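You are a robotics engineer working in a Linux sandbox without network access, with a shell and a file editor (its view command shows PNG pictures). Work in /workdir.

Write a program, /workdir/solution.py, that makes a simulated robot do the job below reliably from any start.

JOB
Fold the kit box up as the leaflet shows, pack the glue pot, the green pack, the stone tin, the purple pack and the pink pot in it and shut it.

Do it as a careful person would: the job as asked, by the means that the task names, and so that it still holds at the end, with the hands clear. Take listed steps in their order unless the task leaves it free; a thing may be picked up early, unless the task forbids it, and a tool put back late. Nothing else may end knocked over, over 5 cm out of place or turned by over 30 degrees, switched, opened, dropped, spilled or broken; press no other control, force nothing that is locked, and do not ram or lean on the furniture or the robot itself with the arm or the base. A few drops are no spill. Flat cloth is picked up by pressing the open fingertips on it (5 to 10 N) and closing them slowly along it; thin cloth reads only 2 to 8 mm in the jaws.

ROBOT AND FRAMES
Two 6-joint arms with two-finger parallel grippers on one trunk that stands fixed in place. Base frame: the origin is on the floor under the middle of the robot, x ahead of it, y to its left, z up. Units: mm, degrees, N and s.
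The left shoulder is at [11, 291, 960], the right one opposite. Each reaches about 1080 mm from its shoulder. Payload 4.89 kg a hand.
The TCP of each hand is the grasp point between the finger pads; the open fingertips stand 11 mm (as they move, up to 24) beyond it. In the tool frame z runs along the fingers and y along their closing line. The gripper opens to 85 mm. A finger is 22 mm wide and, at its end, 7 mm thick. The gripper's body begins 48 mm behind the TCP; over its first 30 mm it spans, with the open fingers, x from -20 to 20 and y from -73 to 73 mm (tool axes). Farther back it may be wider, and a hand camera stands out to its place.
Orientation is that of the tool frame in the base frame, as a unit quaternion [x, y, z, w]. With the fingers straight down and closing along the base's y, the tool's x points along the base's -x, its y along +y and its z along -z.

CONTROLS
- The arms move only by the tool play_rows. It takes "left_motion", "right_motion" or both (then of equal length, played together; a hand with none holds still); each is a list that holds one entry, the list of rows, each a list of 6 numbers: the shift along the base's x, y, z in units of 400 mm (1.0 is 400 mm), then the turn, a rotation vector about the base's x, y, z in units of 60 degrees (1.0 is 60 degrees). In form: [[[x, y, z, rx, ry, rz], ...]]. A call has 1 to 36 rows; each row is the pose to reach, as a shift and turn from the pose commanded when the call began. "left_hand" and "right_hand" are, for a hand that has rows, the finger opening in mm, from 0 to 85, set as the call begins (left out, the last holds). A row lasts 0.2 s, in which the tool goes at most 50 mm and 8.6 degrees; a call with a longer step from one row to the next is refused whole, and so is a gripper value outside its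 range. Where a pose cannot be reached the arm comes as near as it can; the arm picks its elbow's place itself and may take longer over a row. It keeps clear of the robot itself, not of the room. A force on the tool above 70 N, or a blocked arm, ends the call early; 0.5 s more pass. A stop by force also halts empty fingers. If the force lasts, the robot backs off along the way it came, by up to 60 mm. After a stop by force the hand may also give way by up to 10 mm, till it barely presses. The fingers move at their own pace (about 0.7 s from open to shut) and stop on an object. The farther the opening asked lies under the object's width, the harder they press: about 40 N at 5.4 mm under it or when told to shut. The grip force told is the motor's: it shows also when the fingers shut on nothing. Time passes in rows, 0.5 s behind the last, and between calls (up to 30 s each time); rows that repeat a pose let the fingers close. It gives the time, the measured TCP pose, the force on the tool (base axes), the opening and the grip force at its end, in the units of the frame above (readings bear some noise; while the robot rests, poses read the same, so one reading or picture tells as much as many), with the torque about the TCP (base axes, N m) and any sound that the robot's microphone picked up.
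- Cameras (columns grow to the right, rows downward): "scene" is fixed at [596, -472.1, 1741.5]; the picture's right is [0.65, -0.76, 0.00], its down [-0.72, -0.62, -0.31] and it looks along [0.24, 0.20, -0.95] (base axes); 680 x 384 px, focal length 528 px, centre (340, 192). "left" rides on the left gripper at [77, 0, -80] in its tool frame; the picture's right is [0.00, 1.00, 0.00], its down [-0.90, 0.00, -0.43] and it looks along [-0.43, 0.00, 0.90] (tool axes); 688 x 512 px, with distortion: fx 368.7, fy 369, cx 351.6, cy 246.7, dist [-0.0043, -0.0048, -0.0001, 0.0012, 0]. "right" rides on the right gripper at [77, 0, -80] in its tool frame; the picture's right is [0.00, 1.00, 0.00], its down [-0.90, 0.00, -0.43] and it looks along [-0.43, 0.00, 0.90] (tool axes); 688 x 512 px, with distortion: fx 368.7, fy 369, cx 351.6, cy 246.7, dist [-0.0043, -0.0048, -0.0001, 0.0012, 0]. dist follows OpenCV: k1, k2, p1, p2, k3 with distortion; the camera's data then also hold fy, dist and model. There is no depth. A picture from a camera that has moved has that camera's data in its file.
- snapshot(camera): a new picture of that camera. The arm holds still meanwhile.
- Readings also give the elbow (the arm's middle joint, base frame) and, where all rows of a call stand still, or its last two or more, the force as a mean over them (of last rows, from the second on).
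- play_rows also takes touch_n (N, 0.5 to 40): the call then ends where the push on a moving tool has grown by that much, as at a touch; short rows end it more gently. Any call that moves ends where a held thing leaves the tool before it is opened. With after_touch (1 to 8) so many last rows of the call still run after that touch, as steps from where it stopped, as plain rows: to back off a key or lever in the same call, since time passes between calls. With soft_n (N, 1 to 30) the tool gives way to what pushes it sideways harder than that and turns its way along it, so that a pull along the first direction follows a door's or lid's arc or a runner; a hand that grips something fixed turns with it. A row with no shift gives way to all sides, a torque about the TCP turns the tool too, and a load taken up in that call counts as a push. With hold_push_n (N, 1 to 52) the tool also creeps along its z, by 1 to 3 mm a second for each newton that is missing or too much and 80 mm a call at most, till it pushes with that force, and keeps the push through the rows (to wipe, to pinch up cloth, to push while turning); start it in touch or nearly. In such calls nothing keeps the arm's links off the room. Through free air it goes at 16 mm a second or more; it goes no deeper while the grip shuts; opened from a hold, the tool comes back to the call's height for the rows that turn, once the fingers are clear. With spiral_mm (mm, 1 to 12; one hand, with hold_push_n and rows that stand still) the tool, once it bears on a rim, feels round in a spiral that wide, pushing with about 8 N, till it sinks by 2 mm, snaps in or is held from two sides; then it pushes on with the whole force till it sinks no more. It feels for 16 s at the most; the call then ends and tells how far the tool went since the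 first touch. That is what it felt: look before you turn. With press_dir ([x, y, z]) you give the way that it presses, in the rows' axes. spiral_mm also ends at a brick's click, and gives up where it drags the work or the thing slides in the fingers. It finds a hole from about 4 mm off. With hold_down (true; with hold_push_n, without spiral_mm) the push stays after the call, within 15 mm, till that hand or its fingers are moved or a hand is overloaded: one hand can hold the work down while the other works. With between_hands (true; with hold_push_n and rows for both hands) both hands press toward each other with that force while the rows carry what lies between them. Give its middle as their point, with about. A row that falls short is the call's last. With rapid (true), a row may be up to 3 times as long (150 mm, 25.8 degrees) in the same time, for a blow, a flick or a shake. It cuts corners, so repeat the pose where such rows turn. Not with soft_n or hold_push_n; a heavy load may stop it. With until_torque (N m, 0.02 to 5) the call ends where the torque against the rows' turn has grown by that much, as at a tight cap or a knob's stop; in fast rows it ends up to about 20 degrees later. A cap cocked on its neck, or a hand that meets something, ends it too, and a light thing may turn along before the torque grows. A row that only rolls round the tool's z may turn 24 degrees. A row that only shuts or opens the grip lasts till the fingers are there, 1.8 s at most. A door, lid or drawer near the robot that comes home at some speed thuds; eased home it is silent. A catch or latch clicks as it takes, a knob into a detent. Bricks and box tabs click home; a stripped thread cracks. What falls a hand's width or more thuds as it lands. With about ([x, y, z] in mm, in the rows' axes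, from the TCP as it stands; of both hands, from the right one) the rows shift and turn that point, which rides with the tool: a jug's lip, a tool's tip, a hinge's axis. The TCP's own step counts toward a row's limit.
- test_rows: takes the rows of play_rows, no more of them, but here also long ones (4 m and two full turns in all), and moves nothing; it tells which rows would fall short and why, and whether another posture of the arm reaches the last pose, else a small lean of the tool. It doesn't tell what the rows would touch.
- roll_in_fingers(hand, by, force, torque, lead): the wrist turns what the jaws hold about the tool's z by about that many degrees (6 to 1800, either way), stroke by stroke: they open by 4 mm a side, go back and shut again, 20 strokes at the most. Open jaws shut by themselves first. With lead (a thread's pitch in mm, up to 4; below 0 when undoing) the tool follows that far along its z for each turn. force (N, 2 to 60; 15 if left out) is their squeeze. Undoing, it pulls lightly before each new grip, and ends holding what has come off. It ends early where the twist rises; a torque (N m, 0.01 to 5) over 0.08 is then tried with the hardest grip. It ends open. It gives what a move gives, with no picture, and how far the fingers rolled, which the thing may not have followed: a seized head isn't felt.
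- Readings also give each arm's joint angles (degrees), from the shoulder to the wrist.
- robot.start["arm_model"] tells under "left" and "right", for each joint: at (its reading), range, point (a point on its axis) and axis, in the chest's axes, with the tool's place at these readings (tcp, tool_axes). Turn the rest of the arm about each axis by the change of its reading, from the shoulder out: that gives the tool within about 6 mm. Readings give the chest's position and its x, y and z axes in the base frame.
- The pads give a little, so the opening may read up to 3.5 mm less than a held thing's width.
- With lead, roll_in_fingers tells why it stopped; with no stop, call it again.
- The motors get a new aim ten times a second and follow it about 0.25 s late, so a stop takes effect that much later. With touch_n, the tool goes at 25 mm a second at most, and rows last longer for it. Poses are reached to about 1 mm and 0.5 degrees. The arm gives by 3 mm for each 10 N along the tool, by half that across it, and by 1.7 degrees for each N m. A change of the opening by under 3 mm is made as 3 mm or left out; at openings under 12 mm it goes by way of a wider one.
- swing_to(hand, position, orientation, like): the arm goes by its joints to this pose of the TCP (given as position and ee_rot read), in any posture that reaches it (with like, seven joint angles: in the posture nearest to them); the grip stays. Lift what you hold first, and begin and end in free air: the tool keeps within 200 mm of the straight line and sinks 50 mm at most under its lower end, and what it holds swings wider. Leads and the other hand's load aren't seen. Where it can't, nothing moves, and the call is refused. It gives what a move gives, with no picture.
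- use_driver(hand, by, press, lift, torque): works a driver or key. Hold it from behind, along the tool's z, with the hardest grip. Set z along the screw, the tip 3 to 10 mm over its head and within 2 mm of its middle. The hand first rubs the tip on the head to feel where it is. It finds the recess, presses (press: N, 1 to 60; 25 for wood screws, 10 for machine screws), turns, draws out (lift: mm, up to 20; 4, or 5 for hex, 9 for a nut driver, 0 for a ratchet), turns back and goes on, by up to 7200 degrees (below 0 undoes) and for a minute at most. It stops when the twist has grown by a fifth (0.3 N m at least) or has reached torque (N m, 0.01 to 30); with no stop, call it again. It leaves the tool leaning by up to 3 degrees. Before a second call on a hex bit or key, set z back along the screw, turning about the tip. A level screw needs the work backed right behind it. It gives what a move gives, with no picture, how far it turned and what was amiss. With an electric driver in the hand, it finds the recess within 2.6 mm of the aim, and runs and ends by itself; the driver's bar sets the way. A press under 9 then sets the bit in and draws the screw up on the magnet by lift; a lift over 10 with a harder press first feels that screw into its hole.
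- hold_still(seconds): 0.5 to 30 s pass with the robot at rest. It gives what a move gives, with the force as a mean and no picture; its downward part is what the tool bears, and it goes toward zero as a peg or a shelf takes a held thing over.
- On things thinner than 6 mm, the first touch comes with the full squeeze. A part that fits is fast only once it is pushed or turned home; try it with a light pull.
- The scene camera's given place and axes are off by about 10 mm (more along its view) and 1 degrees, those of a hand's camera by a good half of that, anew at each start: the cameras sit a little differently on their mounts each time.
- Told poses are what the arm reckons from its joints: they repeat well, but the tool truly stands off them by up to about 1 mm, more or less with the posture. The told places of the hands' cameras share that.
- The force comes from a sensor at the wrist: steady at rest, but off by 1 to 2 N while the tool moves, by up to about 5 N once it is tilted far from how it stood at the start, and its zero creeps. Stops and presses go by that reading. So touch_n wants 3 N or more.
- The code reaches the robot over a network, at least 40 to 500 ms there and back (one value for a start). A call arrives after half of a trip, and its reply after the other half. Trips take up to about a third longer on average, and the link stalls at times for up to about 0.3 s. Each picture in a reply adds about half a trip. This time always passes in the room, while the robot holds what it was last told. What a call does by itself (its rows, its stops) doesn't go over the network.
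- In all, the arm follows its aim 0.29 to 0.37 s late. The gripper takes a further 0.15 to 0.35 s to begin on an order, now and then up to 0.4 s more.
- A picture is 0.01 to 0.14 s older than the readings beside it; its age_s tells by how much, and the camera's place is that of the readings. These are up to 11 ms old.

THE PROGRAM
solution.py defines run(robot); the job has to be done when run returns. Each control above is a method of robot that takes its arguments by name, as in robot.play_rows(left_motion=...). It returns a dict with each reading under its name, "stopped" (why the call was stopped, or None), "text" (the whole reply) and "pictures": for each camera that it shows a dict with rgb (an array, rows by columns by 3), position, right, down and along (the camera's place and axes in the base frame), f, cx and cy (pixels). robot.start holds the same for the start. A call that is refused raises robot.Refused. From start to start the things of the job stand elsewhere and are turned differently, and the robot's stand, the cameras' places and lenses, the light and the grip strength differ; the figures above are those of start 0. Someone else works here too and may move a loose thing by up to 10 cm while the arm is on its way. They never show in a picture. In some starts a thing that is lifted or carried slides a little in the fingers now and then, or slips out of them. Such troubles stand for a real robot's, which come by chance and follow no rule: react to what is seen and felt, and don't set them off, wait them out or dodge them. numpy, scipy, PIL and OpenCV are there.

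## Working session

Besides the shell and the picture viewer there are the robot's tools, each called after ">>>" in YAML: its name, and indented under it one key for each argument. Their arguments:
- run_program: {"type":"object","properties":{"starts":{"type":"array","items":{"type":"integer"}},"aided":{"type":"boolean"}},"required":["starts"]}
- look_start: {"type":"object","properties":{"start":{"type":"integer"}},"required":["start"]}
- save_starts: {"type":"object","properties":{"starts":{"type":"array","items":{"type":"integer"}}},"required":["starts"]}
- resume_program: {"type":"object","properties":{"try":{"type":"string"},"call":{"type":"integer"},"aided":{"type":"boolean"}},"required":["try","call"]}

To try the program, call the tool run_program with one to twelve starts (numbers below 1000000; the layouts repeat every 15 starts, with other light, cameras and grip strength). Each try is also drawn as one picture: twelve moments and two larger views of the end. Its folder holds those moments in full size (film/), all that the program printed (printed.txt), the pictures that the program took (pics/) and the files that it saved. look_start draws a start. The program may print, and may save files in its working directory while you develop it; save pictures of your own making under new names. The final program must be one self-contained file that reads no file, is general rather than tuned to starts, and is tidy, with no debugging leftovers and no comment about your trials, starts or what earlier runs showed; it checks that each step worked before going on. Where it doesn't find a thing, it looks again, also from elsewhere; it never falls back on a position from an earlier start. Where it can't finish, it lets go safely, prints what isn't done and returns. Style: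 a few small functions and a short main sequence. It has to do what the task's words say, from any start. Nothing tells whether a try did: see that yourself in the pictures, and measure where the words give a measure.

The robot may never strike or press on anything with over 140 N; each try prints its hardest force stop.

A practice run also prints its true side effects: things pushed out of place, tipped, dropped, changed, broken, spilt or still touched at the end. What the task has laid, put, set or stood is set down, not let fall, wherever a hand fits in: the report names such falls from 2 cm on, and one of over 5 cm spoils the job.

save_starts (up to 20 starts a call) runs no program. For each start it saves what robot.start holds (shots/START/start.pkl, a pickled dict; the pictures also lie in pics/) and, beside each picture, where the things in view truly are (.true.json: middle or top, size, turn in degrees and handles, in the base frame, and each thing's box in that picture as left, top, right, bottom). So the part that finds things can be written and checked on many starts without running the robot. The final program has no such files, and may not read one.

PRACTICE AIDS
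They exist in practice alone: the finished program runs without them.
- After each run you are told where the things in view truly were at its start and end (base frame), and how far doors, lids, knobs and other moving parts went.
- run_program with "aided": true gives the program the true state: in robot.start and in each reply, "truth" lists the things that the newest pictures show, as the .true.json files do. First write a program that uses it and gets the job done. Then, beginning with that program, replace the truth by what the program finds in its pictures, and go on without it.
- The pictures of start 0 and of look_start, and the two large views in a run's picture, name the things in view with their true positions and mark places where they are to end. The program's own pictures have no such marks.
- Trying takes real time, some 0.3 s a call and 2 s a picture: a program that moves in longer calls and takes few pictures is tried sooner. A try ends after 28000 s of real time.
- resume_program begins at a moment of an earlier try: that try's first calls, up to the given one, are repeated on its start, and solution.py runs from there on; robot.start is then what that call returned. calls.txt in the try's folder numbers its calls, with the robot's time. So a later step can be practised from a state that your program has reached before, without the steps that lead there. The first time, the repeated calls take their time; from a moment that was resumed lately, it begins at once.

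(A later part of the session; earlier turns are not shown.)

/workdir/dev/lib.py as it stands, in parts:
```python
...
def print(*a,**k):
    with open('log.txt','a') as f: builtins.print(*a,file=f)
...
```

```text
truly, at the end (base frame, mm): kit box middle [703.0, -49.0, 741.0], turned -179.0 degrees; glue pot middle [648.0, -50.0, 759.0], turned 101.0 degrees; kit box inside top [703.0, -51.0, 742.0], turned -179.0 degrees; stone tin middle [700.0, -101.0, 752.0], turned -156.0 degrees; purple pack middle [753.0, -48.0, 753.0], turned 1.0 degrees; pink pot middle [698.0, -4.0, 756.0], turned -137.0 degrees; kit box lid middle [703.0, -55.0, 791.0], turned to 93.2 degrees (shut 90.0, open 0.0); kit box right lid wing middle [623.0, -53.0, 771.0], turned to 96.6 degrees (shut 90.0, open 0.0); kit box right back ear middle [646.0, -128.0, 768.0], turned to 89.5 degrees (shut 90.0, open 0.0); kit box right side middle [616.0, -50.0, 768.0], turned to 89.5 degrees (shut 90.0, open 0.0); kit box back wall middle [704.0, -131.0, 768.0], turned to 88.7 degrees (shut 90.0, open 0.0); kit box wall top middle [702.0, 29.0, 794.0], turned to 84.3 degrees (shut 90.0, open 0.0); kit box right front ear middle [645.0, 28.0, 768.0], turned to 89.6 degrees (shut 90.0, open 0.0); kit box left back ear middle [762.0, -127.0, 768.0], turned to 89.5 degrees (shut 90.0, open 0.0); kit box inner wall middle [702.0, 25.0, 768.0], turned to 94.9 degrees (shut 90.0, open 0.0); kit box lid flap middle [702.0, 22.0, 767.0], turned to 86.8 degrees (shut 90.0, open 0.0)
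truly, parts that move: kit box right side turns from 90 (shut) to 0 (open) degrees: -0 at the start, -0.1 to 155.4 on the way, 89.5 at the end; kit box right back ear turns from 90 (shut) to 0 (open) degrees: 0 at the start, -57.5 to 144.2 on the way, 89.5 at the end; kit box right front ear turns from 90 (shut) to 0 (open) degrees: -0 at the start, -57.5 to 141.8 on the way, 89.6 at the end; kit box right lid wing turns from 90 (shut) to 0 (open) degrees: 0 at the start, 0 to 163 on the way, 96.6 at the end; kit box back wall turns from 90 (shut) to 0 (open) degrees: -0 at the start, -1.2 to 90.5 on the way, 88.7 at the end; kit box inner wall turns from 90 (shut) to 0 (open) degrees: -0 at the start, -0 to 141.6 on the way, 94.9 at the end; kit box front wall turns from 90 (shut) to 0 (open) degrees: -0 at the start, -0 to 90.5 on the way, 89.5 at the end; kit box lid turns from 90 (shut) to 0 (open) degrees: 0 at the start, -1.3 to 93.2 on the way, 93.2 at the end
Done: move the stone tin to a better place
Done: move the glue pot to a better place
Trouble in the step 'move the purple pack to a better place': it is not in the fingers
Done: move the purple pack to a better place
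Done: move the pink pot to a better place
Done: raise the far side
Done: raise the near side
Done: fold the back ears in
Done: fold the front ears in
Done: crease the inner wall
Done: raise the front wall
Done: lock the front wall
Done: fold the lid's flap
Done: fold the far wing
Done: fold the near wing
Done: raise the back wall
Trouble in the step 'pack the glue pot': stopped in row 4 (right hand): the force on the tool passed its limit at 70 N (the readings are from after the stop); the commanded pose is now the measured one
Done: pack the glue pot
Done: pack the green pack
Done: pack the stone tin
Done: pack the purple pack
Done: pack the pink pot
Done: shut the lid

start 86: the program ran to its end; ended at 1206 s after 484 calls; force stops 0; side effects: none; picture: runs/046_start86/film.png
truly, at the start (base frame, mm): kit box middle [781.0, -190.0, 741.0], turned 163.0 degrees; glue pot middle [1008.0, -57.0, 756.0], turned -35.0 degrees; kit box inside top [780.0, -191.0, 742.0], turned 163.0 degrees; green pack middle [938.0, -13.0, 750.0], turned 102.0 degrees; stone tin middle [972.0, -220.0, 750.0], turned -118.0 degrees; purple pack middle [1023.0, -400.0, 751.0], turned 175.0 degrees; pink pot middle [956.0, -411.0, 753.0], turned 61.0 degrees; kit box right lid wing middle [621.0, -364.0, 741.0], turned to 0.0 degrees (shut 90.0, open 0.0); kit box lid flap middle [692.0, -484.0, 741.0], turned to 0.0 degrees (shut 90.0, open 0.0); kit box right back ear middle [642.0, -259.0, 741.0], turned to 0.0 degrees (shut 90.0, open 0.0); kit box lid middle [720.0, -391.0, 741.0], turned to 0.0 degrees (shut 90.0, open 0.0); brown tray middle [730.0, 153.0, 751.0], turned -90.0 degrees; kit box right front ear middle [704.0, -55.0, 741.0], turned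 to -0.0 degrees (shut 90.0, open 0.0); kit box back wall middle [750.0, -292.0, 741.0], turned to -0.0 degrees (shut 90.0, open 0.0); kit box right side middle [673.0, -157.0, 741.0], turned to -0.0 degrees (shut 90.0, open 0.0); kit box left lid wing middle [817.0, -424.0, 741.0], turned to 0.0 degrees (shut 90.0, open 0.0)
truly, at the end (base frame, mm): kit box middle [702.0, -46.0, 741.0], turned -179.0 degrees; glue pot middle [647.0, -46.0, 759.0], turned -35.0 degrees; kit box inside top [702.0, -48.0, 742.0], turned -179.0 degrees; green pack middle [700.0, -47.0, 752.0], turned 91.0 degrees; purple pack middle [752.0, -45.0, 753.0], turned 180.0 degrees; pink pot middle [698.0, 0.0, 756.0], turned -149.0 degrees; kit box lid middle [702.0, -51.0, 791.0], turned to 92.0 degrees (shut 90.0, open 0.0); kit box right lid wing middle [622.0, -49.0, 771.0], turned to 95.2 degrees (shut 90.0, open 0.0); kit box right back ear middle [645.0, -125.0, 768.0], turned to 89.6 degrees (shut 90.0, open 0.0); kit box right side middle [616.0, -47.0, 768.0], turned to 89.4 degrees (shut 90.0, open 0.0); kit box back wall middle [703.0, -127.0, 768.0], turned to 89.9 degrees (shut 90.0, open 0.0); kit box wall top middle [702.0, 32.0, 794.0], turned to 82.9 degrees (shut 90.0, open 0.0); kit box right front ear middle [644.0, 31.0, 768.0], turned to 89.6 degrees (shut 90.0, open 0.0); kit box left back ear middle [761.0, -124.0, 768.0], turned to 89.6 degrees (shut 90.0, open 0.0); kit box inner wall middle [702.0, 28.0, 769.0], turned to 96.2 degrees (shut 90.0, open 0.0); kit box lid flap middle [702.0, 25.0, 767.0], turned to 88.2 degrees (shut 90.0, open 0.0)
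truly, parts that move: kit box right lid wing turns from 90 (shut) to 0 (open) degrees: 0 at the start, 0 to 160.6 on the way, 95.2 at the end; kit box lid flap turns from 90 (shut) to 0 (open) degrees: 0 at the start, 0 to 113.8 on the way, 88.2 at the end; kit box right back ear turns from 90 (shut) to 0 (open) degrees: 0 at the start, -52.2 to 146.5 on the way, 89.6 at the end; kit box lid turns from 90 (shut) to 0 (open) degrees: 0 at the start, -1.3 to 92 on the way, 92 at the end; kit box right front ear turns from 90 (shut) to 0 (open) degrees: -0 at the start, -52.2 to 140.3 on the way, 89.6 at the end; kit box back wall turns from 90 (shut) to 0 (open) degrees: -0 at the start, -1.1 to 90.5 on the way, 89.9 at the end; kit box right side turns from 90 (shut) to 0 (open) degrees: -0 at the start, -0 to 153.9 on the way, 89.4 at the end; kit box left lid wing turns from 90 (shut) to 0 (open) degrees: 0 at the start, 0 to 163.2 on the way, 96.9 at the end
Done: move the glue pot to a better place
Done: move the green pack to a better place
Done: raise the far side
Done: raise the near side
Done: fold the back ears in
Done: fold the front ears in
Done: crease the inner wall
Done: raise the front wall
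Done: lock the front wall
Done: fold the lid's flap
Done: fold the far wing
Done: fold the near wing
Done: raise the back wall
Done: pack the glue pot
Done: pack the green pack
Done: pack the stone tin
Done: pack the purple pack
Done: pack the pink pot
Done: shut the lid

start 87: the program ran to its end; ended at 1346 s after 524 calls; force stops 0; side effects: none; picture: runs/046_start87/film.png
truly, at the start (base frame, mm): kit box middle [774.0, -202.0, 741.0], turned 159.0 degrees; glue pot middle [964.0, -221.0, 756.0], turned -149.0 degrees; kit box inside top [774.0, -203.0, 742.0], turned 159.0 degrees; green pack middle [997.0, -68.0, 750.0], turned -80.0 degrees; stone tin middle [989.0, -142.0, 750.0], turned 18.0 degrees; purple pack middle [998.0, -382.0, 751.0], turned 4.0 degrees; pink pot middle [1014.0, -291.0, 753.0], turned 40.0 degrees; kit box right lid wing middle [602.0, -364.0, 741.0], turned to 0.0 degrees (shut 90.0, open 0.0); kit box lid middle [699.0, -397.0, 741.0], turned to 0.0 degrees (shut 90.0, open 0.0); kit box right back ear middle [631.0, -261.0, 741.0], turned to 0.0 degrees (shut 90.0, open 0.0); kit box lid flap middle [664.0, -489.0, 741.0], turned to 0.0 degrees (shut 90.0, open 0.0); brown tray middle [730.0, 153.0, 751.0], turned -90.0 degrees; kit box back wall middle [736.0, -302.0, 741.0], turned to -0.0 degrees (shut 90.0, open 0.0); kit box right front ear middle [708.0, -62.0, 741.0], turned to -0.0 degrees (shut 90.0, open 0.0); kit box left lid wing middle [794.0, -437.0, 741.0], turned to 0.0 degrees (shut 90.0, open 0.0); kit box right side middle [669.0, -161.0, 741.0], turned to -0.0 degrees (shut 90.0, open 0.0)
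truly, at the end (base frame, mm): kit box middle [701.0, -48.0, 741.0], turned -179.0 degrees; kit box inside top [701.0, -49.0, 742.0], turned -179.0 degrees; green pack middle [699.0, -49.0, 752.0], turned -90.0 degrees; stone tin middle [698.0, -100.0, 752.0], turned -73.0 degrees; purple pack middle [751.0, -47.0, 753.0], turned 0.0 degrees; kit box lid middle [701.0, -53.0, 791.0], turned to 93.8 degrees (shut 90.0, open 0.0); kit box right lid wing middle [622.0, -51.0, 770.0], turned to 97.3 degrees (shut 90.0, open 0.0); kit box right back ear middle [644.0, -126.0, 768.0], turned to 89.5 degrees (shut 90.0, open 0.0); kit box right side middle [615.0, -49.0, 768.0], turned to 89.5 degrees (shut 90.0, open 0.0); kit box back wall middle [702.0, -129.0, 768.0], turned to 88.5 degrees (shut 90.0, open 0.0); kit box wall top middle [701.0, 30.0, 794.0], turned to 82.8 degrees (shut 90.0, open 0.0); kit box right front ear middle [643.0, 30.0, 768.0], turned to 89.6 degrees (shut 90.0, open 0.0); kit box left back ear middle [760.0, -125.0, 768.0], turned to 89.5 degrees (shut 90.0, open 0.0); kit box inner wall middle [701.0, 27.0, 769.0], turned to 96.4 degrees (shut 90.0, open 0.0); kit box lid flap middle [701.0, 23.0, 765.0], turned to 86.1 degrees (shut 90.0, open 0.0); kit box front wall middle [701.0, 33.0, 768.0], turned to 89.5 degrees (shut 90.0, open 0.0)
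truly, parts that move: kit box right lid wing turns from 90 (shut) to 0 (open) degrees: 0 at the start, 0 to 164.3 on the way, 97.3 at the end; kit box lid turns from 90 (shut) to 0 (open) degrees: 0 at the start, -1.2 to 93.8 on the way, 93.8 at the end; kit box right back ear turns from 90 (shut) to 0 (open) degrees: 0 at the start, -52.2 to 143 on the way, 89.5 at the end; kit box lid flap turns from 90 (shut) to 0 (open) degrees: 0 at the start, 0 to 108.1 on the way, 86.1 at the end; kit box back wall turns from 90 (shut) to 0 (open) degrees: -0 at the start, -1.2 to 90.5 on the way, 88.5 at the end; kit box right front ear turns from 90 (shut) to 0 (open) degrees: -0 at the start, -52.2 to 140.2 on the way, 89.6 at the end; kit box left lid wing turns from 90 (shut) to 0 (open) degrees: 0 at the start, 0 to 163.9 on the way, 96.9 at the end; kit box right side turns from 90 (shut) to 0 (open) degrees: -0 at the start, -0 to 153.9 on the way, 89.5 at the end
Trouble in the step 'move the green pack to a better place': it is not in the fingers
Done: move the green pack to a better place
Done: move the stone tin to a better place
Done: move the pink pot to a better place
Done: raise the far side
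Done: raise the near side
Done: fold the back ears in
Done: fold the front ears in
Done: crease the inner wall
Done: raise the front wall
Done: lock the front wall
Done: fold the lid's flap
Done: fold the far wing
Done: fold the near wing
Done: raise the back wall
Done: pack the glue pot
Done: pack the green pack
Done: pack the stone tin
Done: pack the purple pack
Done: pack the pink pot
Done: shut the lid

start 88: the program ran to its end; ended at 1189 s after 491 calls; force stops 0; side effects: none; picture: runs/046_start88/film.png
truly, at the start (base frame, mm): kit box middle [770.0, -146.0, 741.0], turned 159.0 degrees; glue pot middle [1008.0, -180.0, 756.0], turned 22.0 degrees; kit box inside top [769.0, -148.0, 742.0], turned 159.0 degrees; green pack middle [982.0, -94.0, 750.0], turned 2.0 degrees; stone tin middle [963.0, -276.0, 750.0], turned -142.0 degrees; purple pack middle [987.0, -450.0, 751.0], turned 8.0 degrees; pink pot middle [906.0, -387.0, 753.0], turned 22.0 degrees; brown tray middle [730.0, 153.0, 751.0], turned -90.0 degrees; kit box right front ear middle [703.0, -6.0, 741.0], turned to -0.0 degrees (shut 90.0, open 0.0); ring stand middle [757.0, 296.0, 763.0], turned 0.0 degrees; kit box inner wall middle [829.0, 7.0, 741.0], turned to -0.0 degrees (shut 90.0, open 0.0); kit box wall top middle [819.0, -19.0, 741.0], turned to -0.0 degrees (shut 90.0, open 0.0); kit box right side middle [665.0, -106.0, 741.0], turned to -0.0 degrees (shut 90.0, open 0.0); kit box front wall middle [808.0, -47.0, 741.0], turned to -0.0 degrees (shut 90.0, open 0.0); kit box right lid wing middle [597.0, -308.0, 741.0], turned to 0.0 degrees (shut 90.0, open 0.0); velvet middle [966.0, 172.0, 760.0], its own corners [[885.0, 180.0, 741.0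], [944.0, 119.0, 740.0], [1021.0, 137.0, 762.0], [939.0, 241.0, 740.0]], 21% lying open
truly, at the end (base frame, mm): kit box middle [702.0, -45.0, 741.0], turned -179.0 degrees; kit box inside top [702.0, -46.0, 742.0], turned -179.0 degrees; stone tin middle [700.0, -95.0, 752.0], turned 128.0 degrees; kit box lid middle [702.0, -51.0, 791.0], turned to 94.3 degrees (shut 90.0, open 0.0); kit box right lid wing middle [622.0, -49.0, 770.0], turned to 96.6 degrees (shut 90.0, open 0.0); kit box right back ear middle [646.0, -123.0, 768.0], turned to 89.5 degrees (shut 90.0, open 0.0); kit box right side middle [616.0, -46.0, 768.0], turned to 89.6 degrees (shut 90.0, open 0.0); kit box back wall middle [704.0, -126.0, 768.0], turned to 88.1 degrees (shut 90.0, open 0.0); kit box wall top middle [701.0, 33.0, 794.0], turned to 83.4 degrees (shut 90.0, open 0.0); kit box right front ear middle [644.0, 32.0, 768.0], turned to 89.6 degrees (shut 90.0, open 0.0); kit box inner wall middle [701.0, 30.0, 769.0], turned to 95.8 degrees (shut 90.0, open 0.0); kit box lid flap middle [701.0, 26.0, 765.0], turned to 85.6 degrees (shut 90.0, open 0.0); kit box front wall middle [701.0, 36.0, 768.0], turned to 89.5 degrees (shut 90.0, open 0.0); kit box left side middle [789.0, -43.0, 768.0], turned to 89.6 degrees (shut 90.0, open 0.0); kit box left front ear middle [758.0, 34.0, 768.0], turned to 89.6 degrees (shut 90.0, open 0.0); ring stand middle [757.0, 296.0, 763.0], turned 0.0 degrees
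truly, parts that move: kit box right front ear turns from 90 (shut) to 0 (open) degrees: -0 at the start, -51.9 to 138.2 on the way, 89.6 at the end; kit box inner wall turns from 90 (shut) to 0 (open) degrees: -0 at the start, -0 to 139.4 on the way, 95.8 at the end; kit box wall top turns from 90 (shut) to 0 (open) degrees: -0 at the start, -0 to 84.9 on the way, 83.4 at the end; kit box right side turns from 90 (shut) to 0 (open) degrees: -0 at the start, -0 to 153.9 on the way, 89.6 at the end; kit box front wall turns from 90 (shut) to 0 (open) degrees: -0 at the start, -0 to 90.5 on the way, 89.5 at the end; kit box right lid wing turns from 90 (shut) to 0 (open) degrees: 0 at the start, 0 to 162.9 on the way, 96.6 at the end; kit box lid flap turns from 90 (shut) to 0 (open) degrees: 0 at the start, 0 to 110.8 on the way, 85.6 at the end; kit box right back ear turns from 90 (shut) to 0 (open) degrees: 0 at the start, -51.9 to 143 on the way, 89.5 at the end
Done: move the glue pot to a better place
Done: move the green pack to a better place
Done: move the purple pack to a better place
Done: raise the far side
Done: raise the near side
Done: fold the back ears in
Done: fold the front ears in
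Done: crease the inner wall
Done: raise the front wall
Done: lock the front wall
Done: fold the lid's flap
Done: fold the far wing
Done: fold the near wing
Done: raise the back wall
Done: pack the glue pot
Done: pack the green pack
Done: pack the stone tin
Done: pack the purple pack
Done: pack the pink pot
Done: shut the lid

start 89: the program ran to its end; ended at 1156 s after 473 calls; force stops 0; side effects: none; picture: runs/046_start89/film.png
truly, at the start (base frame, mm): kit box middle [750.0, -212.0, 741.0], turned 147.0 degrees; glue pot middle [1012.0, -112.0, 756.0], turned -71.0 degrees; kit box inside top [749.0, -213.0, 742.0], turned 147.0 degrees; green pack middle [985.0, -199.0, 750.0], turned -19.0 degrees; stone tin middle [912.0, -374.0, 750.0], turned -151.0 degrees; purple pack middle [1000.0, -293.0, 751.0], turned 125.0 degrees; pink pot middle [1012.0, -427.0, 753.0], turned -122.0 degrees; kit box right lid wing middle [547.0, -333.0, 741.0], turned to 0.0 degrees (shut 90.0, open 0.0); kit box lid middle [635.0, -387.0, 741.0], turned to -0.0 degrees (shut 90.0, open 0.0); kit box lid flap middle [581.0, -469.0, 741.0], turned to 0.0 degrees (shut 90.0, open 0.0); kit box right back ear middle [598.0, -239.0, 741.0], turned to 0.0 degrees (shut 90.0, open 0.0); kit box back wall middle [691.0, -301.0, 741.0], turned to -0.0 degrees (shut 90.0, open 0.0); kit box left lid wing middle [718.0, -446.0, 741.0], turned to 0.0 degrees (shut 90.0, open 0.0); kit box left back ear middle [785.0, -363.0, 741.0], turned to 0.0 degrees (shut 90.0, open 0.0); kit box right side middle [656.0, -150.0, 741.0], turned to -0.0 degrees (shut 90.0, open 0.0); brown tray middle [730.0, 153.0, 751.0], turned -90.0 degrees
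truly, at the end (base frame, mm): kit box middle [701.0, -47.0, 741.0], turned -180.0 degrees; glue pot middle [646.0, -48.0, 759.0], turned -71.0 degrees; kit box inside top [701.0, -49.0, 742.0], turned -180.0 degrees; green pack middle [697.0, -49.0, 752.0], turned 0.0 degrees; stone tin middle [698.0, -98.0, 752.0], turned 120.0 degrees; kit box lid middle [701.0, -53.0, 791.0], turned to 92.9 degrees (shut 90.0, open 0.0); kit box right lid wing middle [621.0, -50.0, 771.0], turned to 96.6 degrees (shut 90.0, open 0.0); kit box right back ear middle [643.0, -126.0, 768.0], turned to 89.5 degrees (shut 90.0, open 0.0); kit box right side middle [614.0, -48.0, 768.0], turned to 89.4 degrees (shut 90.0, open 0.0); kit box back wall middle [701.0, -128.0, 768.0], turned to 89.0 degrees (shut 90.0, open 0.0); kit box wall top middle [700.0, 31.0, 794.0], turned to 82.4 degrees (shut 90.0, open 0.0); kit box right front ear middle [643.0, 30.0, 768.0], turned to 89.6 degrees (shut 90.0, open 0.0); kit box left back ear middle [759.0, -125.0, 768.0], turned to 89.7 degrees (shut 90.0, open 0.0); kit box inner wall middle [700.0, 27.0, 769.0], turned to 96.8 degrees (shut 90.0, open 0.0); kit box lid flap middle [700.0, 24.0, 767.0], turned to 87.2 degrees (shut 90.0, open 0.0); kit box front wall middle [700.0, 33.0, 768.0], turned to 89.5 degrees (shut 90.0, open 0.0)
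truly, parts that move: kit box right lid wing turns from 90 (shut) to 0 (open) degrees: 0 at the start, 0 to 163.9 on the way, 96.6 at the end; kit box lid turns from 90 (shut) to 0 (open) degrees: -0 at the start, -1.2 to 92.9 on the way, 92.9 at the end; kit box lid flap turns from 90 (shut) to 0 (open) degrees: 0 at the start, 0 to 110.9 on the way, 87.2 at the end; kit box right back ear turns from 90 (shut) to 0 (open) degrees: 0 at the start, -53.5 to 143.9 on the way, 89.5 at the end; kit box back wall turns from 90 (shut) to 0 (open) degrees: -0 at the start, -1 to 90.5 on the way, 89 at the end; kit box left lid wing turns from 90 (shut) to 0 (open) degrees: 0 at the start, 0 to 163.5 on the way, 96.5 at the end; kit box left back ear turns from 90 (shut) to 0 (open) degrees: 0 at the start, -42.8 to 142.6 on the way, 89.7 at the end; kit box right side turns from 90 (shut) to 0 (open) degrees: -0 at the start, -0 to 154.3 on the way, 89.4 at the end
Done: move the glue pot to a better place
Done: raise the far side
Done: raise the near side
Done: fold the back ears in
Done: fold the front ears in
Done: crease the inner wall
Done: raise the front wall
Done: lock the front wall
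Done: fold the lid's flap
Done: fold the far wing
Done: fold the near wing
Done: raise the back wall
Done: pack the glue pot
Done: pack the green pack
Done: pack the stone tin
Done: pack the purple pack
Done: pack the pink pot
Done: shut the lid

start 90: the program ran to its end; ended at 1189 s after 492 calls; force stops 0; side effects: none; picture: runs/046_start90/film.png
truly, at the start (base frame, mm): kit box middle [731.0, -222.0, 741.0], turned -167.0 degrees; glue pot middle [976.0, -88.0, 756.0], turned 174.0 degrees; kit box inside top [731.0, -224.0, 742.0], turned -167.0 degrees; green pack middle [1012.0, -204.0, 750.0], turned -21.0 degrees; stone tin middle [952.0, -333.0, 750.0], turned -36.0 degrees; purple pack middle [1007.0, -447.0, 751.0], turned -92.0 degrees; pink pot middle [1024.0, -365.0, 753.0], turned -96.0 degrees; kit box inner wall middle [693.0, -62.0, 741.0], turned to -0.0 degrees (shut 90.0, open 0.0); brown tray middle [730.0, 153.0, 751.0], turned -90.0 degrees; kit box wall top middle [700.0, -90.0, 741.0], turned to -0.0 degrees (shut 90.0, open 0.0); kit box front wall middle [706.0, -118.0, 741.0], turned to -0.0 degrees (shut 90.0, open 0.0); kit box right front ear middle [597.0, -144.0, 741.0], turned to -0.0 degrees (shut 90.0, open 0.0); kit box left front ear middle [816.0, -92.0, 741.0], turned to -0.0 degrees (shut 90.0, open 0.0); kit box right back ear middle [646.0, -351.0, 741.0], turned to 0.0 degrees (shut 90.0, open 0.0); ring stand middle [757.0, 296.0, 763.0], turned 0.0 degrees; kit box right side middle [621.0, -248.0, 741.0], turned to 0.0 degrees (shut 90.0, open 0.0)
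truly, at the end (base frame, mm): kit box middle [702.0, -47.0, 741.0], turned -179.0 degrees; glue pot middle [648.0, -47.0, 759.0], turned 174.0 degrees; kit box inside top [702.0, -48.0, 742.0], turned -179.0 degrees; stone tin middle [697.0, -100.0, 752.0], turned -125.0 degrees; purple pack middle [751.0, -46.0, 753.0], turned -90.0 degrees; pink pot middle [698.0, -1.0, 756.0], turned -5.0 degrees; kit box lid middle [702.0, -51.0, 791.0], turned to 92.0 degrees (shut 90.0, open 0.0); kit box right lid wing middle [622.0, -49.0, 771.0], turned to 95.1 degrees (shut 90.0, open 0.0); kit box right back ear middle [645.0, -125.0, 768.0], turned to 89.6 degrees (shut 90.0, open 0.0); kit box right side middle [615.0, -48.0, 768.0], turned to 89.4 degrees (shut 90.0, open 0.0); kit box back wall middle [703.0, -128.0, 768.0], turned to 89.7 degrees (shut 90.0, open 0.0); kit box wall top middle [701.0, 31.0, 794.0], turned to 83.3 degrees (shut 90.0, open 0.0); kit box right front ear middle [644.0, 31.0, 768.0], turned to 89.6 degrees (shut 90.0, open 0.0); kit box left back ear middle [761.0, -124.0, 768.0], turned to 89.6 degrees (shut 90.0, open 0.0); kit box lid flap middle [701.0, 25.0, 767.0], turned to 88.1 degrees (shut 90.0, open 0.0); kit box inner wall middle [701.0, 28.0, 769.0], turned to 95.9 degrees (shut 90.0, open 0.0)
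truly, parts that move: kit box inner wall turns from 90 (shut) to 0 (open) degrees: -0 at the start, -0 to 141.6 on the way, 95.9 at the end; kit box wall top turns from 90 (shut) to 0 (open) degrees: -0 at the start, -0 to 84.8 on the way, 83.3 at the end; kit box front wall turns from 90 (shut) to 0 (open) degrees: -0 at the start, -0.1 to 90.5 on the way, 89.5 at the end; kit box right front ear turns from 90 (shut) to 0 (open) degrees: -0 at the start, -50.2 to 140.7 on the way, 89.6 at the end; kit box left front ear turns from 90 (shut) to 0 (open) degrees: -0 at the start, -48.2 to 138.8 on the way, 89.6 at the end; kit box right back ear turns from 90 (shut) to 0 (open) degrees: 0 at the start, -50.2 to 143.7 on the way, 89.6 at the end; kit box right side turns from 90 (shut) to 0 (open) degrees: 0 at the start, 0 to 153.4 on the way, 89.4 at the end; kit box right lid wing turns from 90 (shut) to 0 (open) degrees: 0 at the start, 0 to 160.4 on the way, 95.1 at the end
Done: move the glue pot to a better place
Done: move the green pack to a better place
Done: move the purple pack to a better place
Done: move the pink pot to a better place
Done: raise the far side
Done: raise the near side
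Done: fold the back ears in
Done: fold the front ears in
Done: crease the inner wall
Done: raise the front wall
Done: lock the front wall
Done: fold the lid's flap
Done: fold the far wing
Done: fold the near wing
Done: raise the back wall
Done: pack the glue pot
Done: pack the green pack
Done: pack the stone tin
Done: pack the purple pack
Done: pack the pink pot
Done: shut the lid

start 91: the program ran to its end; ended at 1262 s after 500 calls; force stops 0; side effects: none; picture: runs/046_start91/film.png
truly, at the start (base frame, mm): kit box middle [785.0, -156.0, 741.0], turned 172.0 degrees; glue pot middle [944.0, -353.0, 756.0], turned 32.0 degrees; kit box inside top [784.0, -158.0, 742.0], turned 172.0 degrees; green pack middle [914.0, -478.0, 750.0], turned -158.0 degrees; stone tin middle [991.0, -15.0, 750.0], turned 121.0 degrees; purple pack middle [985.0, -139.0, 751.0], turned -157.0 degrees; pink pot middle [981.0, -473.0, 753.0], turned 58.0 degrees; kit box right lid wing middle [654.0, -353.0, 741.0], turned to 0.0 degrees (shut 90.0, open 0.0); kit box right front ear middle [688.0, -35.0, 741.0], turned to -0.0 degrees (shut 90.0, open 0.0); kit box right back ear middle [659.0, -246.0, 741.0], turned to 0.0 degrees (shut 90.0, open 0.0); brown tray middle [730.0, 153.0, 751.0], turned -90.0 degrees; kit box right side middle [673.0, -141.0, 741.0], turned to -0.0 degrees (shut 90.0, open 0.0); kit box inner wall middle [807.0, 7.0, 741.0], turned to -0.0 degrees (shut 90.0, open 0.0); kit box wall top middle [803.0, -21.0, 741.0], turned to -0.0 degrees (shut 90.0, open 0.0); kit box front wall middle [799.0, -50.0, 741.0], turned to -0.0 degrees (shut 90.0, open 0.0); kit box lid flap middle [743.0, -461.0, 741.0], turned to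 0.0 degrees (shut 90.0, open 0.0)
truly, at the end (base frame, mm): kit box middle [705.0, -51.0, 741.0], turned -179.0 degrees; glue pot middle [648.0, -52.0, 759.0], turned 33.0 degrees; kit box inside top [705.0, -53.0, 742.0], turned -179.0 degrees; green pack middle [701.0, -52.0, 752.0], turned -179.0 degrees; stone tin middle [702.0, -102.0, 752.0], turned 32.0 degrees; purple pack middle [753.0, -50.0, 753.0], turned -179.0 degrees; pink pot middle [700.0, -7.0, 756.0], turned 149.0 degrees; kit box lid middle [705.0, -56.0, 791.0], turned to 91.9 degrees (shut 90.0, open 0.0); kit box right lid wing middle [624.0, -54.0, 771.0], turned to 95.7 degrees (shut 90.0, open 0.0); kit box right back ear middle [648.0, -130.0, 768.0], turned to 89.6 degrees (shut 90.0, open 0.0); kit box right side middle [618.0, -53.0, 768.0], turned to 89.4 degrees (shut 90.0, open 0.0); kit box back wall middle [706.0, -132.0, 768.0], turned to 90.0 degrees (shut 90.0, open 0.0); kit box wall top middle [703.0, 27.0, 794.0], turned to 83.5 degrees (shut 90.0, open 0.0); kit box right front ear middle [646.0, 25.0, 768.0], turned to 89.6 degrees (shut 90.0, open 0.0); kit box left back ear middle [764.0, -128.0, 768.0], turned to 89.6 degrees (shut 90.0, open 0.0); kit box inner wall middle [703.0, 23.0, 769.0], turned to 95.7 degrees (shut 90.0, open 0.0)
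truly, parts that move: kit box right lid wing turns from 90 (shut) to 0 (open) degrees: 0 at the start, 0 to 161.2 on the way, 95.7 at the end; kit box right front ear turns from 90 (shut) to 0 (open) degrees: -0 at the start, -58.3 to 139 on the way, 89.6 at the end; kit box right back ear turns from 90 (shut) to 0 (open) degrees: 0 at the start, -58.2 to 144.6 on the way, 89.6 at the end; kit box right side turns from 90 (shut) to 0 (open) degrees: -0 at the start, -0.1 to 155.6 on the way, 89.4 at the end; kit box inner wall turns from 90 (shut) to 0 (open) degrees: -0 at the start, -0 to 140.2 on the way, 95.7 at the end; kit box wall top turns from 90 (shut) to 0 (open) degrees: -0 at the start, -0 to 84.9 on the way, 83.5 at the end; kit box front wall turns from 90 (shut) to 0 (open) degrees: -0 at the start, -0.1 to 90.6 on the way, 89.5 at the end; kit box lid flap turns from 90 (shut) to 0 (open) degrees: 0 at the start, 0 to 110.3 on the way, 88.3 at the end
Done: move the green pack to a better place
Done: move the stone tin to a better place
Done: move the purple pack to a better place
Done: move the pink pot to a better place
Done: raise the far side
Done: raise the near side
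Done: fold the back ears in
Done: fold the front ears in
Done: crease the inner wall
Done: raise the front wall
Done: lock the front wall
Done: fold the lid's flap
Done: fold the far wing
Done: fold the near wing
Done: raise the back wall
Done: pack the glue pot
Done: pack the green pack
Done: pack the stone tin
Done: pack the purple pack
Done: pack the pink pot
Done: shut the lid
```

```bash
cd /workdir; python3 dev/ends.py 046; cat dev/ends.py; ls runs/046_start85; ls runs/046_start85/pics | tail -40; tail -110 runs/046_start85/calls.txt | cut -c1-200 | head -5
```

```text
import sys,glob,cv2,numpy as np
run=sys.argv[1]; rows=[]
for d in sorted(glob.glob(f'/workdir/runs/{run}_start*')):
    p=sorted(glob.glob(d+'/pics/*right.png'),key=lambda s:int(s.split('/')[-1].split('_')[0]))
    a=cv2.imread(p[-2])[20:400,130:560]; b=cv2.imread(p[-1])[20:400,130:560]
    t=cv2.resize(np.hstack([a,b]),None,fx=.55,fy=.55,interpolation=cv2.INTER_AREA); cv2.putText(t,d.split('start')[1],(4,18),0,.6,(0,0,255),2); rows.append(t)
while len(rows)%3: rows.append(rows[0]*0)
cv2.imwrite('/workdir/dev/ends.png',np.vstack([np.hstack(rows[i:i+3]) for i in range(0,len(rows),3)]))
calls.txt
film
film.png
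pics
printed.txt
solution.py
519_right.json
519_right.png
532_right.json
532_right.png
534_right.json
534_right.png
536_right.json
536_right.png
538_right.json
538_right.png
550_right.json
550_right.png
552_right.json
552_right.png
554_right.json
554_right.png
556_right.json
556_right.png
569_right.json
569_right.png
571_right.json
571_right.png
573_right.json
573_right.png
575_right.json
575_right.png
587_right.json
587_right.png
589_right.json
589_right.png
592_right.json
592_right.png
594_right.json
594_right.png
596_right.json
596_right.png
598_right.json
598_right.png
622_right.json
622_right.png
452 1251.7 s play_rows
453 1253.2 s play_rows
454 1255.0 s play_rows
455 1256.9 s play_rows
456 1257.3 s snapshot
```

View /workdir/dev/ends.png

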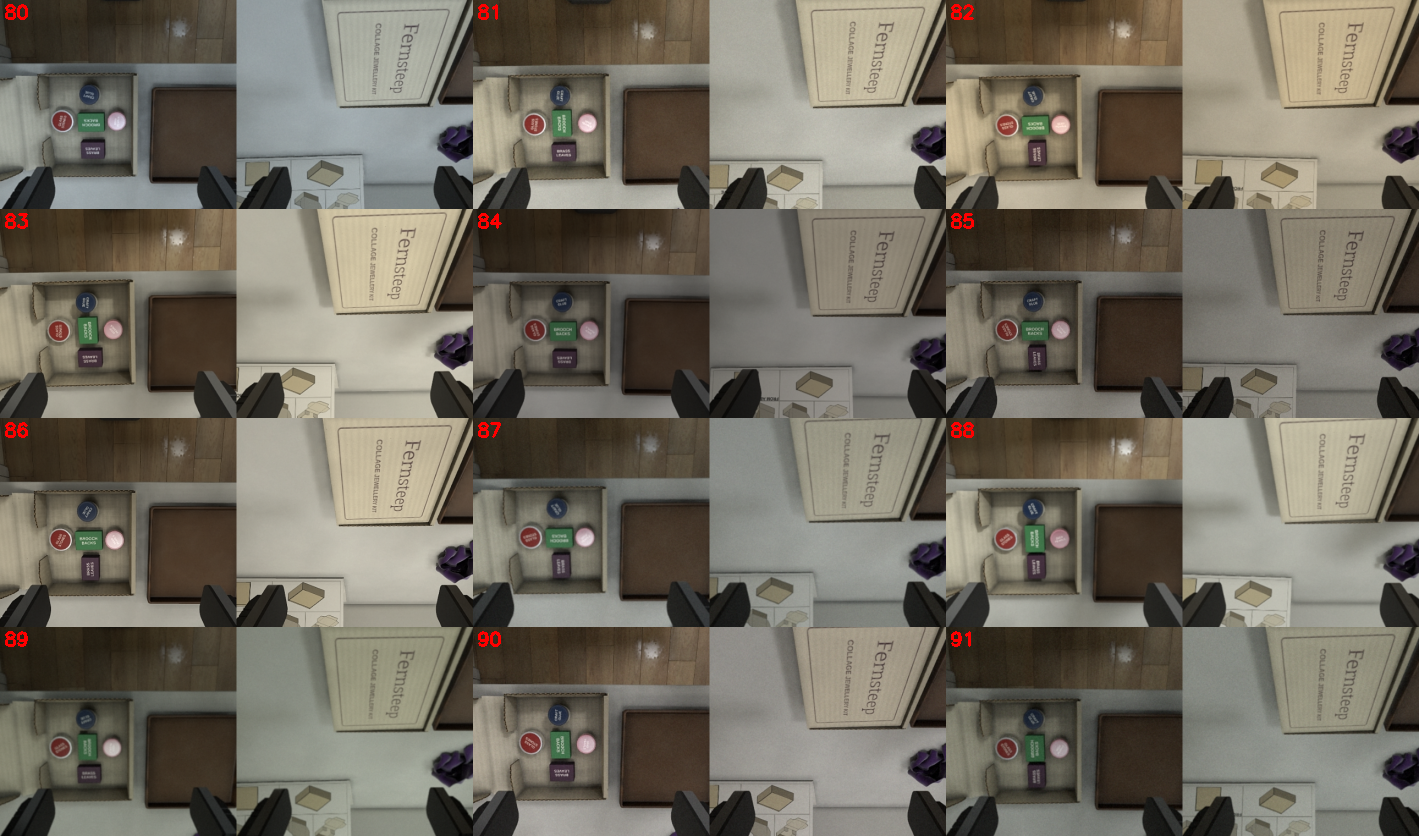

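```bash
cd /workdir; sed -n 425,475p runs/046_start85/calls.txt | cut -c1-220; ls runs/046_start85/pics | grep png | awk -F_ '$1>440 && $1<540' | tr '\n' ' '; ls runs/046_start85/film
```

```text
425 1184.8 s play_rows
426 1188.5 s play_rows
427 1188.9 s snapshot
428 1192.3 s play_rows
429 1192.8 s snapshot
430 1196.2 s play_rows
431 1196.6 s snapshot
432 1201.5 s play_rows
433 1204.8 s play_rows
434 1207.4 s play_rows
435 1209.1 s play_rows
436 1210.6 s play_rows
437 1213.2 s play_rows
438 1215.4 s play_rows
439 1216.9 s play_rows
440 1218.4 s play_rows
441 1221.3 s play_rows
442 1221.8 s snapshot
443 1224.9 s play_rows
444 1225.3 s snapshot
445 1229.4 s play_rows
446 1232.7 s play_rows
447 1235.6 s play_rows
448 1238.2 s play_rows
449 1242.3 s play_rows
450 1246.9 s play_rows
451 1249.4 s play_rows
452 1251.7 s play_rows
453 1253.2 s play_rows
454 1255.0 s play_rows
455 1256.9 s play_rows
456 1257.3 s snapshot
457 1259.7 s play_rows
458 1260.1 s snapshot
459 1262.4 s play_rows
460 1262.8 s snapshot
461 1267.0 s play_rows
462 1267.5 s snapshot
463 1271.5 s play_rows
464 1274.5 s play_rows
465 1277.0 s play_rows
466 1279.5 s play_rows
467 1284.6 s play_rows
468 1289.2 s play_rows
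469 1291.7 s play_rows
470 1294.0 s play_rows
471 1295.5 s play_rows
472 1297.2 s play_rows
473 1299.0 s play_rows
474 1299.5 s snapshot
475 1302.2 s play_rows
457_right.png 459_right.png 483_right.png 485_right.png 487_right.png 498_right.png 500_right.png 513_right.png 515_right.png 517_right.png 519_right.png 532_right.png 534_right.png 536_right.png 538_right.png 00_0s.png
01_44s.png
02_102s.png
03_154s.png
04_245s.png
05_345s.png
06_546s.png
07_757s.png
08_939s.png
09_1103s.png
10_1365s.png
11_1520s.png
```

View /workdir/runs/046_start85/film.png

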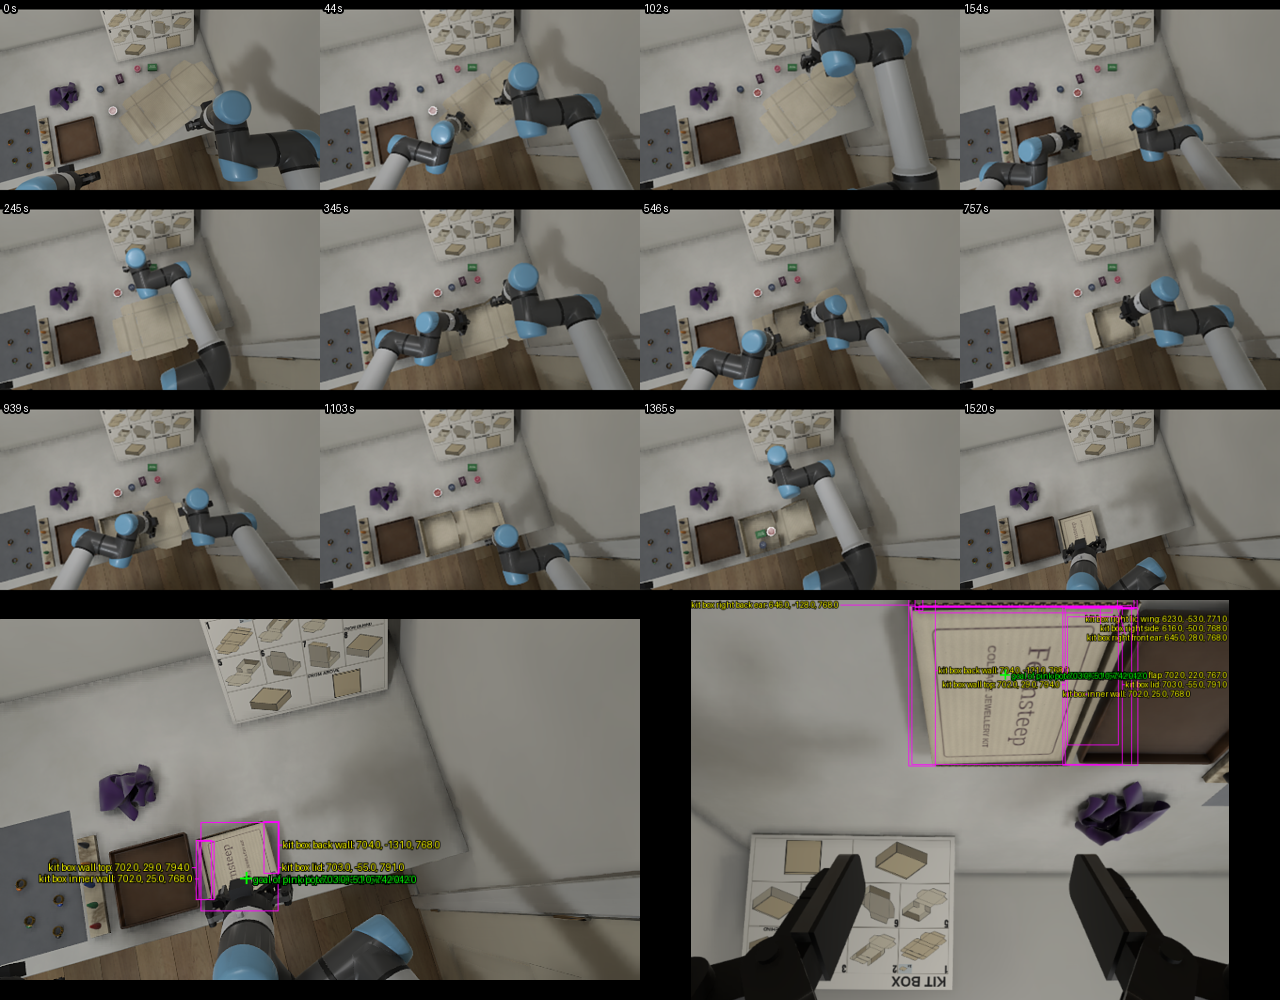

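```bash
cd /workdir; python3 - <<'E'
import cv2,numpy as np,json
d='runs/046_start85/pics/'
ims=[cv2.imread(d+f'{n}_right.png') for n in (485,487,498,500)]
for im,n in zip(ims,(485,487,498,500)): cv2.putText(im,str(n),(5,20),0,.7,(0,0,255),2)
cv2.imwrite('dev/m.png',np.vstack([np.hstack(ims[:2]),np.hstack(ims[2:])]))
print(open(d+'487_right.json').read()[:600])
E
cat dev/devrun.py | head -80
```

```text
{"position": [771.5, -156.4, 1094.1], "right": [0.0004, 0.9998, 0.0194], "down": [0.8438, -0.0107, 0.5366], "along": [0.5367, 0.0162, -0.8436], "f": 368.7, "cx": 351.6, "cy": 246.7, "fy": 369.0, "dist": [-0.0043, -0.0048, -0.0001, 0.0012, 0], "model": "radial", "age_s": 0.028}
"""dev harness: logs vision against truth"""
import kit, numpy as np, traceback, pickle
from spy import *
def tbox(T):
    if 'kit box' not in T: return None
    b=T['kit box']; c=np.array(b['centre'][:2]); P=[(0,0)];Q=[c]
    for n,l in (('front wall',(0,80.5)),('back wall',(0,-80)),('left side',(86,0)),('right side',(-86,0)),('lid',(0,-133)),('lid flap',(0,-285)),('inner wall',(0,139.3))):
        t=T.get('kit box '+n)
        if t and abs(t['pivot'][2]-741)<2: P.append(l);Q.append(t['pivot'][:2])
    P=np.array(P)@[1,1j]; Q=np.array(Q)@[1,1j]
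    yaw=np.degrees(np.angle(np.sum((Q-Q.mean())*np.conj(P-P.mean())))) if len(P)>1 else b['yaw']%360-180
    o=Q.mean()-P.mean()*np.exp(1j*np.radians(yaw)); return np.array([o.real,o.imag,yaw])
def install(r):
    kit.print=lambda *a: (log('##',*a),print(*a))[0]
    fb=kit.find_box
    def find_box(picture,near,edges):
        b=fb(picture,near,edges); t=tbox(r.now)
        if b: e=np.r_[b.origin[:2],b.yaw]; log('BOX',len(edges),f1(e),'err',f1(e-t) if t is not None else None,'share %.2f'%kit.fit_box([picture],b,edges)[1])
        else: log('BOX none')
        return b
    kit.find_box=find_box
    fi=kit.Eye.find_item
    def find_item(s,item):
        g=fi(s,item); t=r.truth.get(item.name)
        log('ITEM',item.name,'%.2f'%g.score,f1(g.place),g.yaw,'x'.join('%.0f'%v for v in g.shape[:3]),'err',t and (f1(g.place[:2]-t['centre'][:2]),(g.yaw-t['yaw']+90)%180-90,t['centre'][2],t['tilt'])); return g
    kit.Eye.find_item=find_item
    ib=kit.Eye.is_bare
    def is_bare(s,*p,**k):
        v=ib(s,*p,**k); log('BARE',p,v,r.state()); return v
    kit.Eye.is_bare=is_bare
    pl=kit.Packer.plan
    def plan(s,item,*g):
        v=pl(s,item,*g); log('PLAN',item.name,v,[f1(x) for x in g]); return v
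    kit.Packer.plan=plan
    sv=kit.Eye.survey
    def survey(s):
        sv(s); log('SURVEY',f1(s.tray),f1(s.mount),f1(s.box.origin),s.box.yaw); pickle.dump((s.tray,s.mount,s.table),open('cal.pkl','wb'))
    kit.Eye.survey=survey
def run(robot,body=None):
    r=Spy(robot); install(r)
    try: (body or kit.run)(r)
    except Exception: log('ERR',traceback.format_exc())
    log('END',r.last['time'])
```

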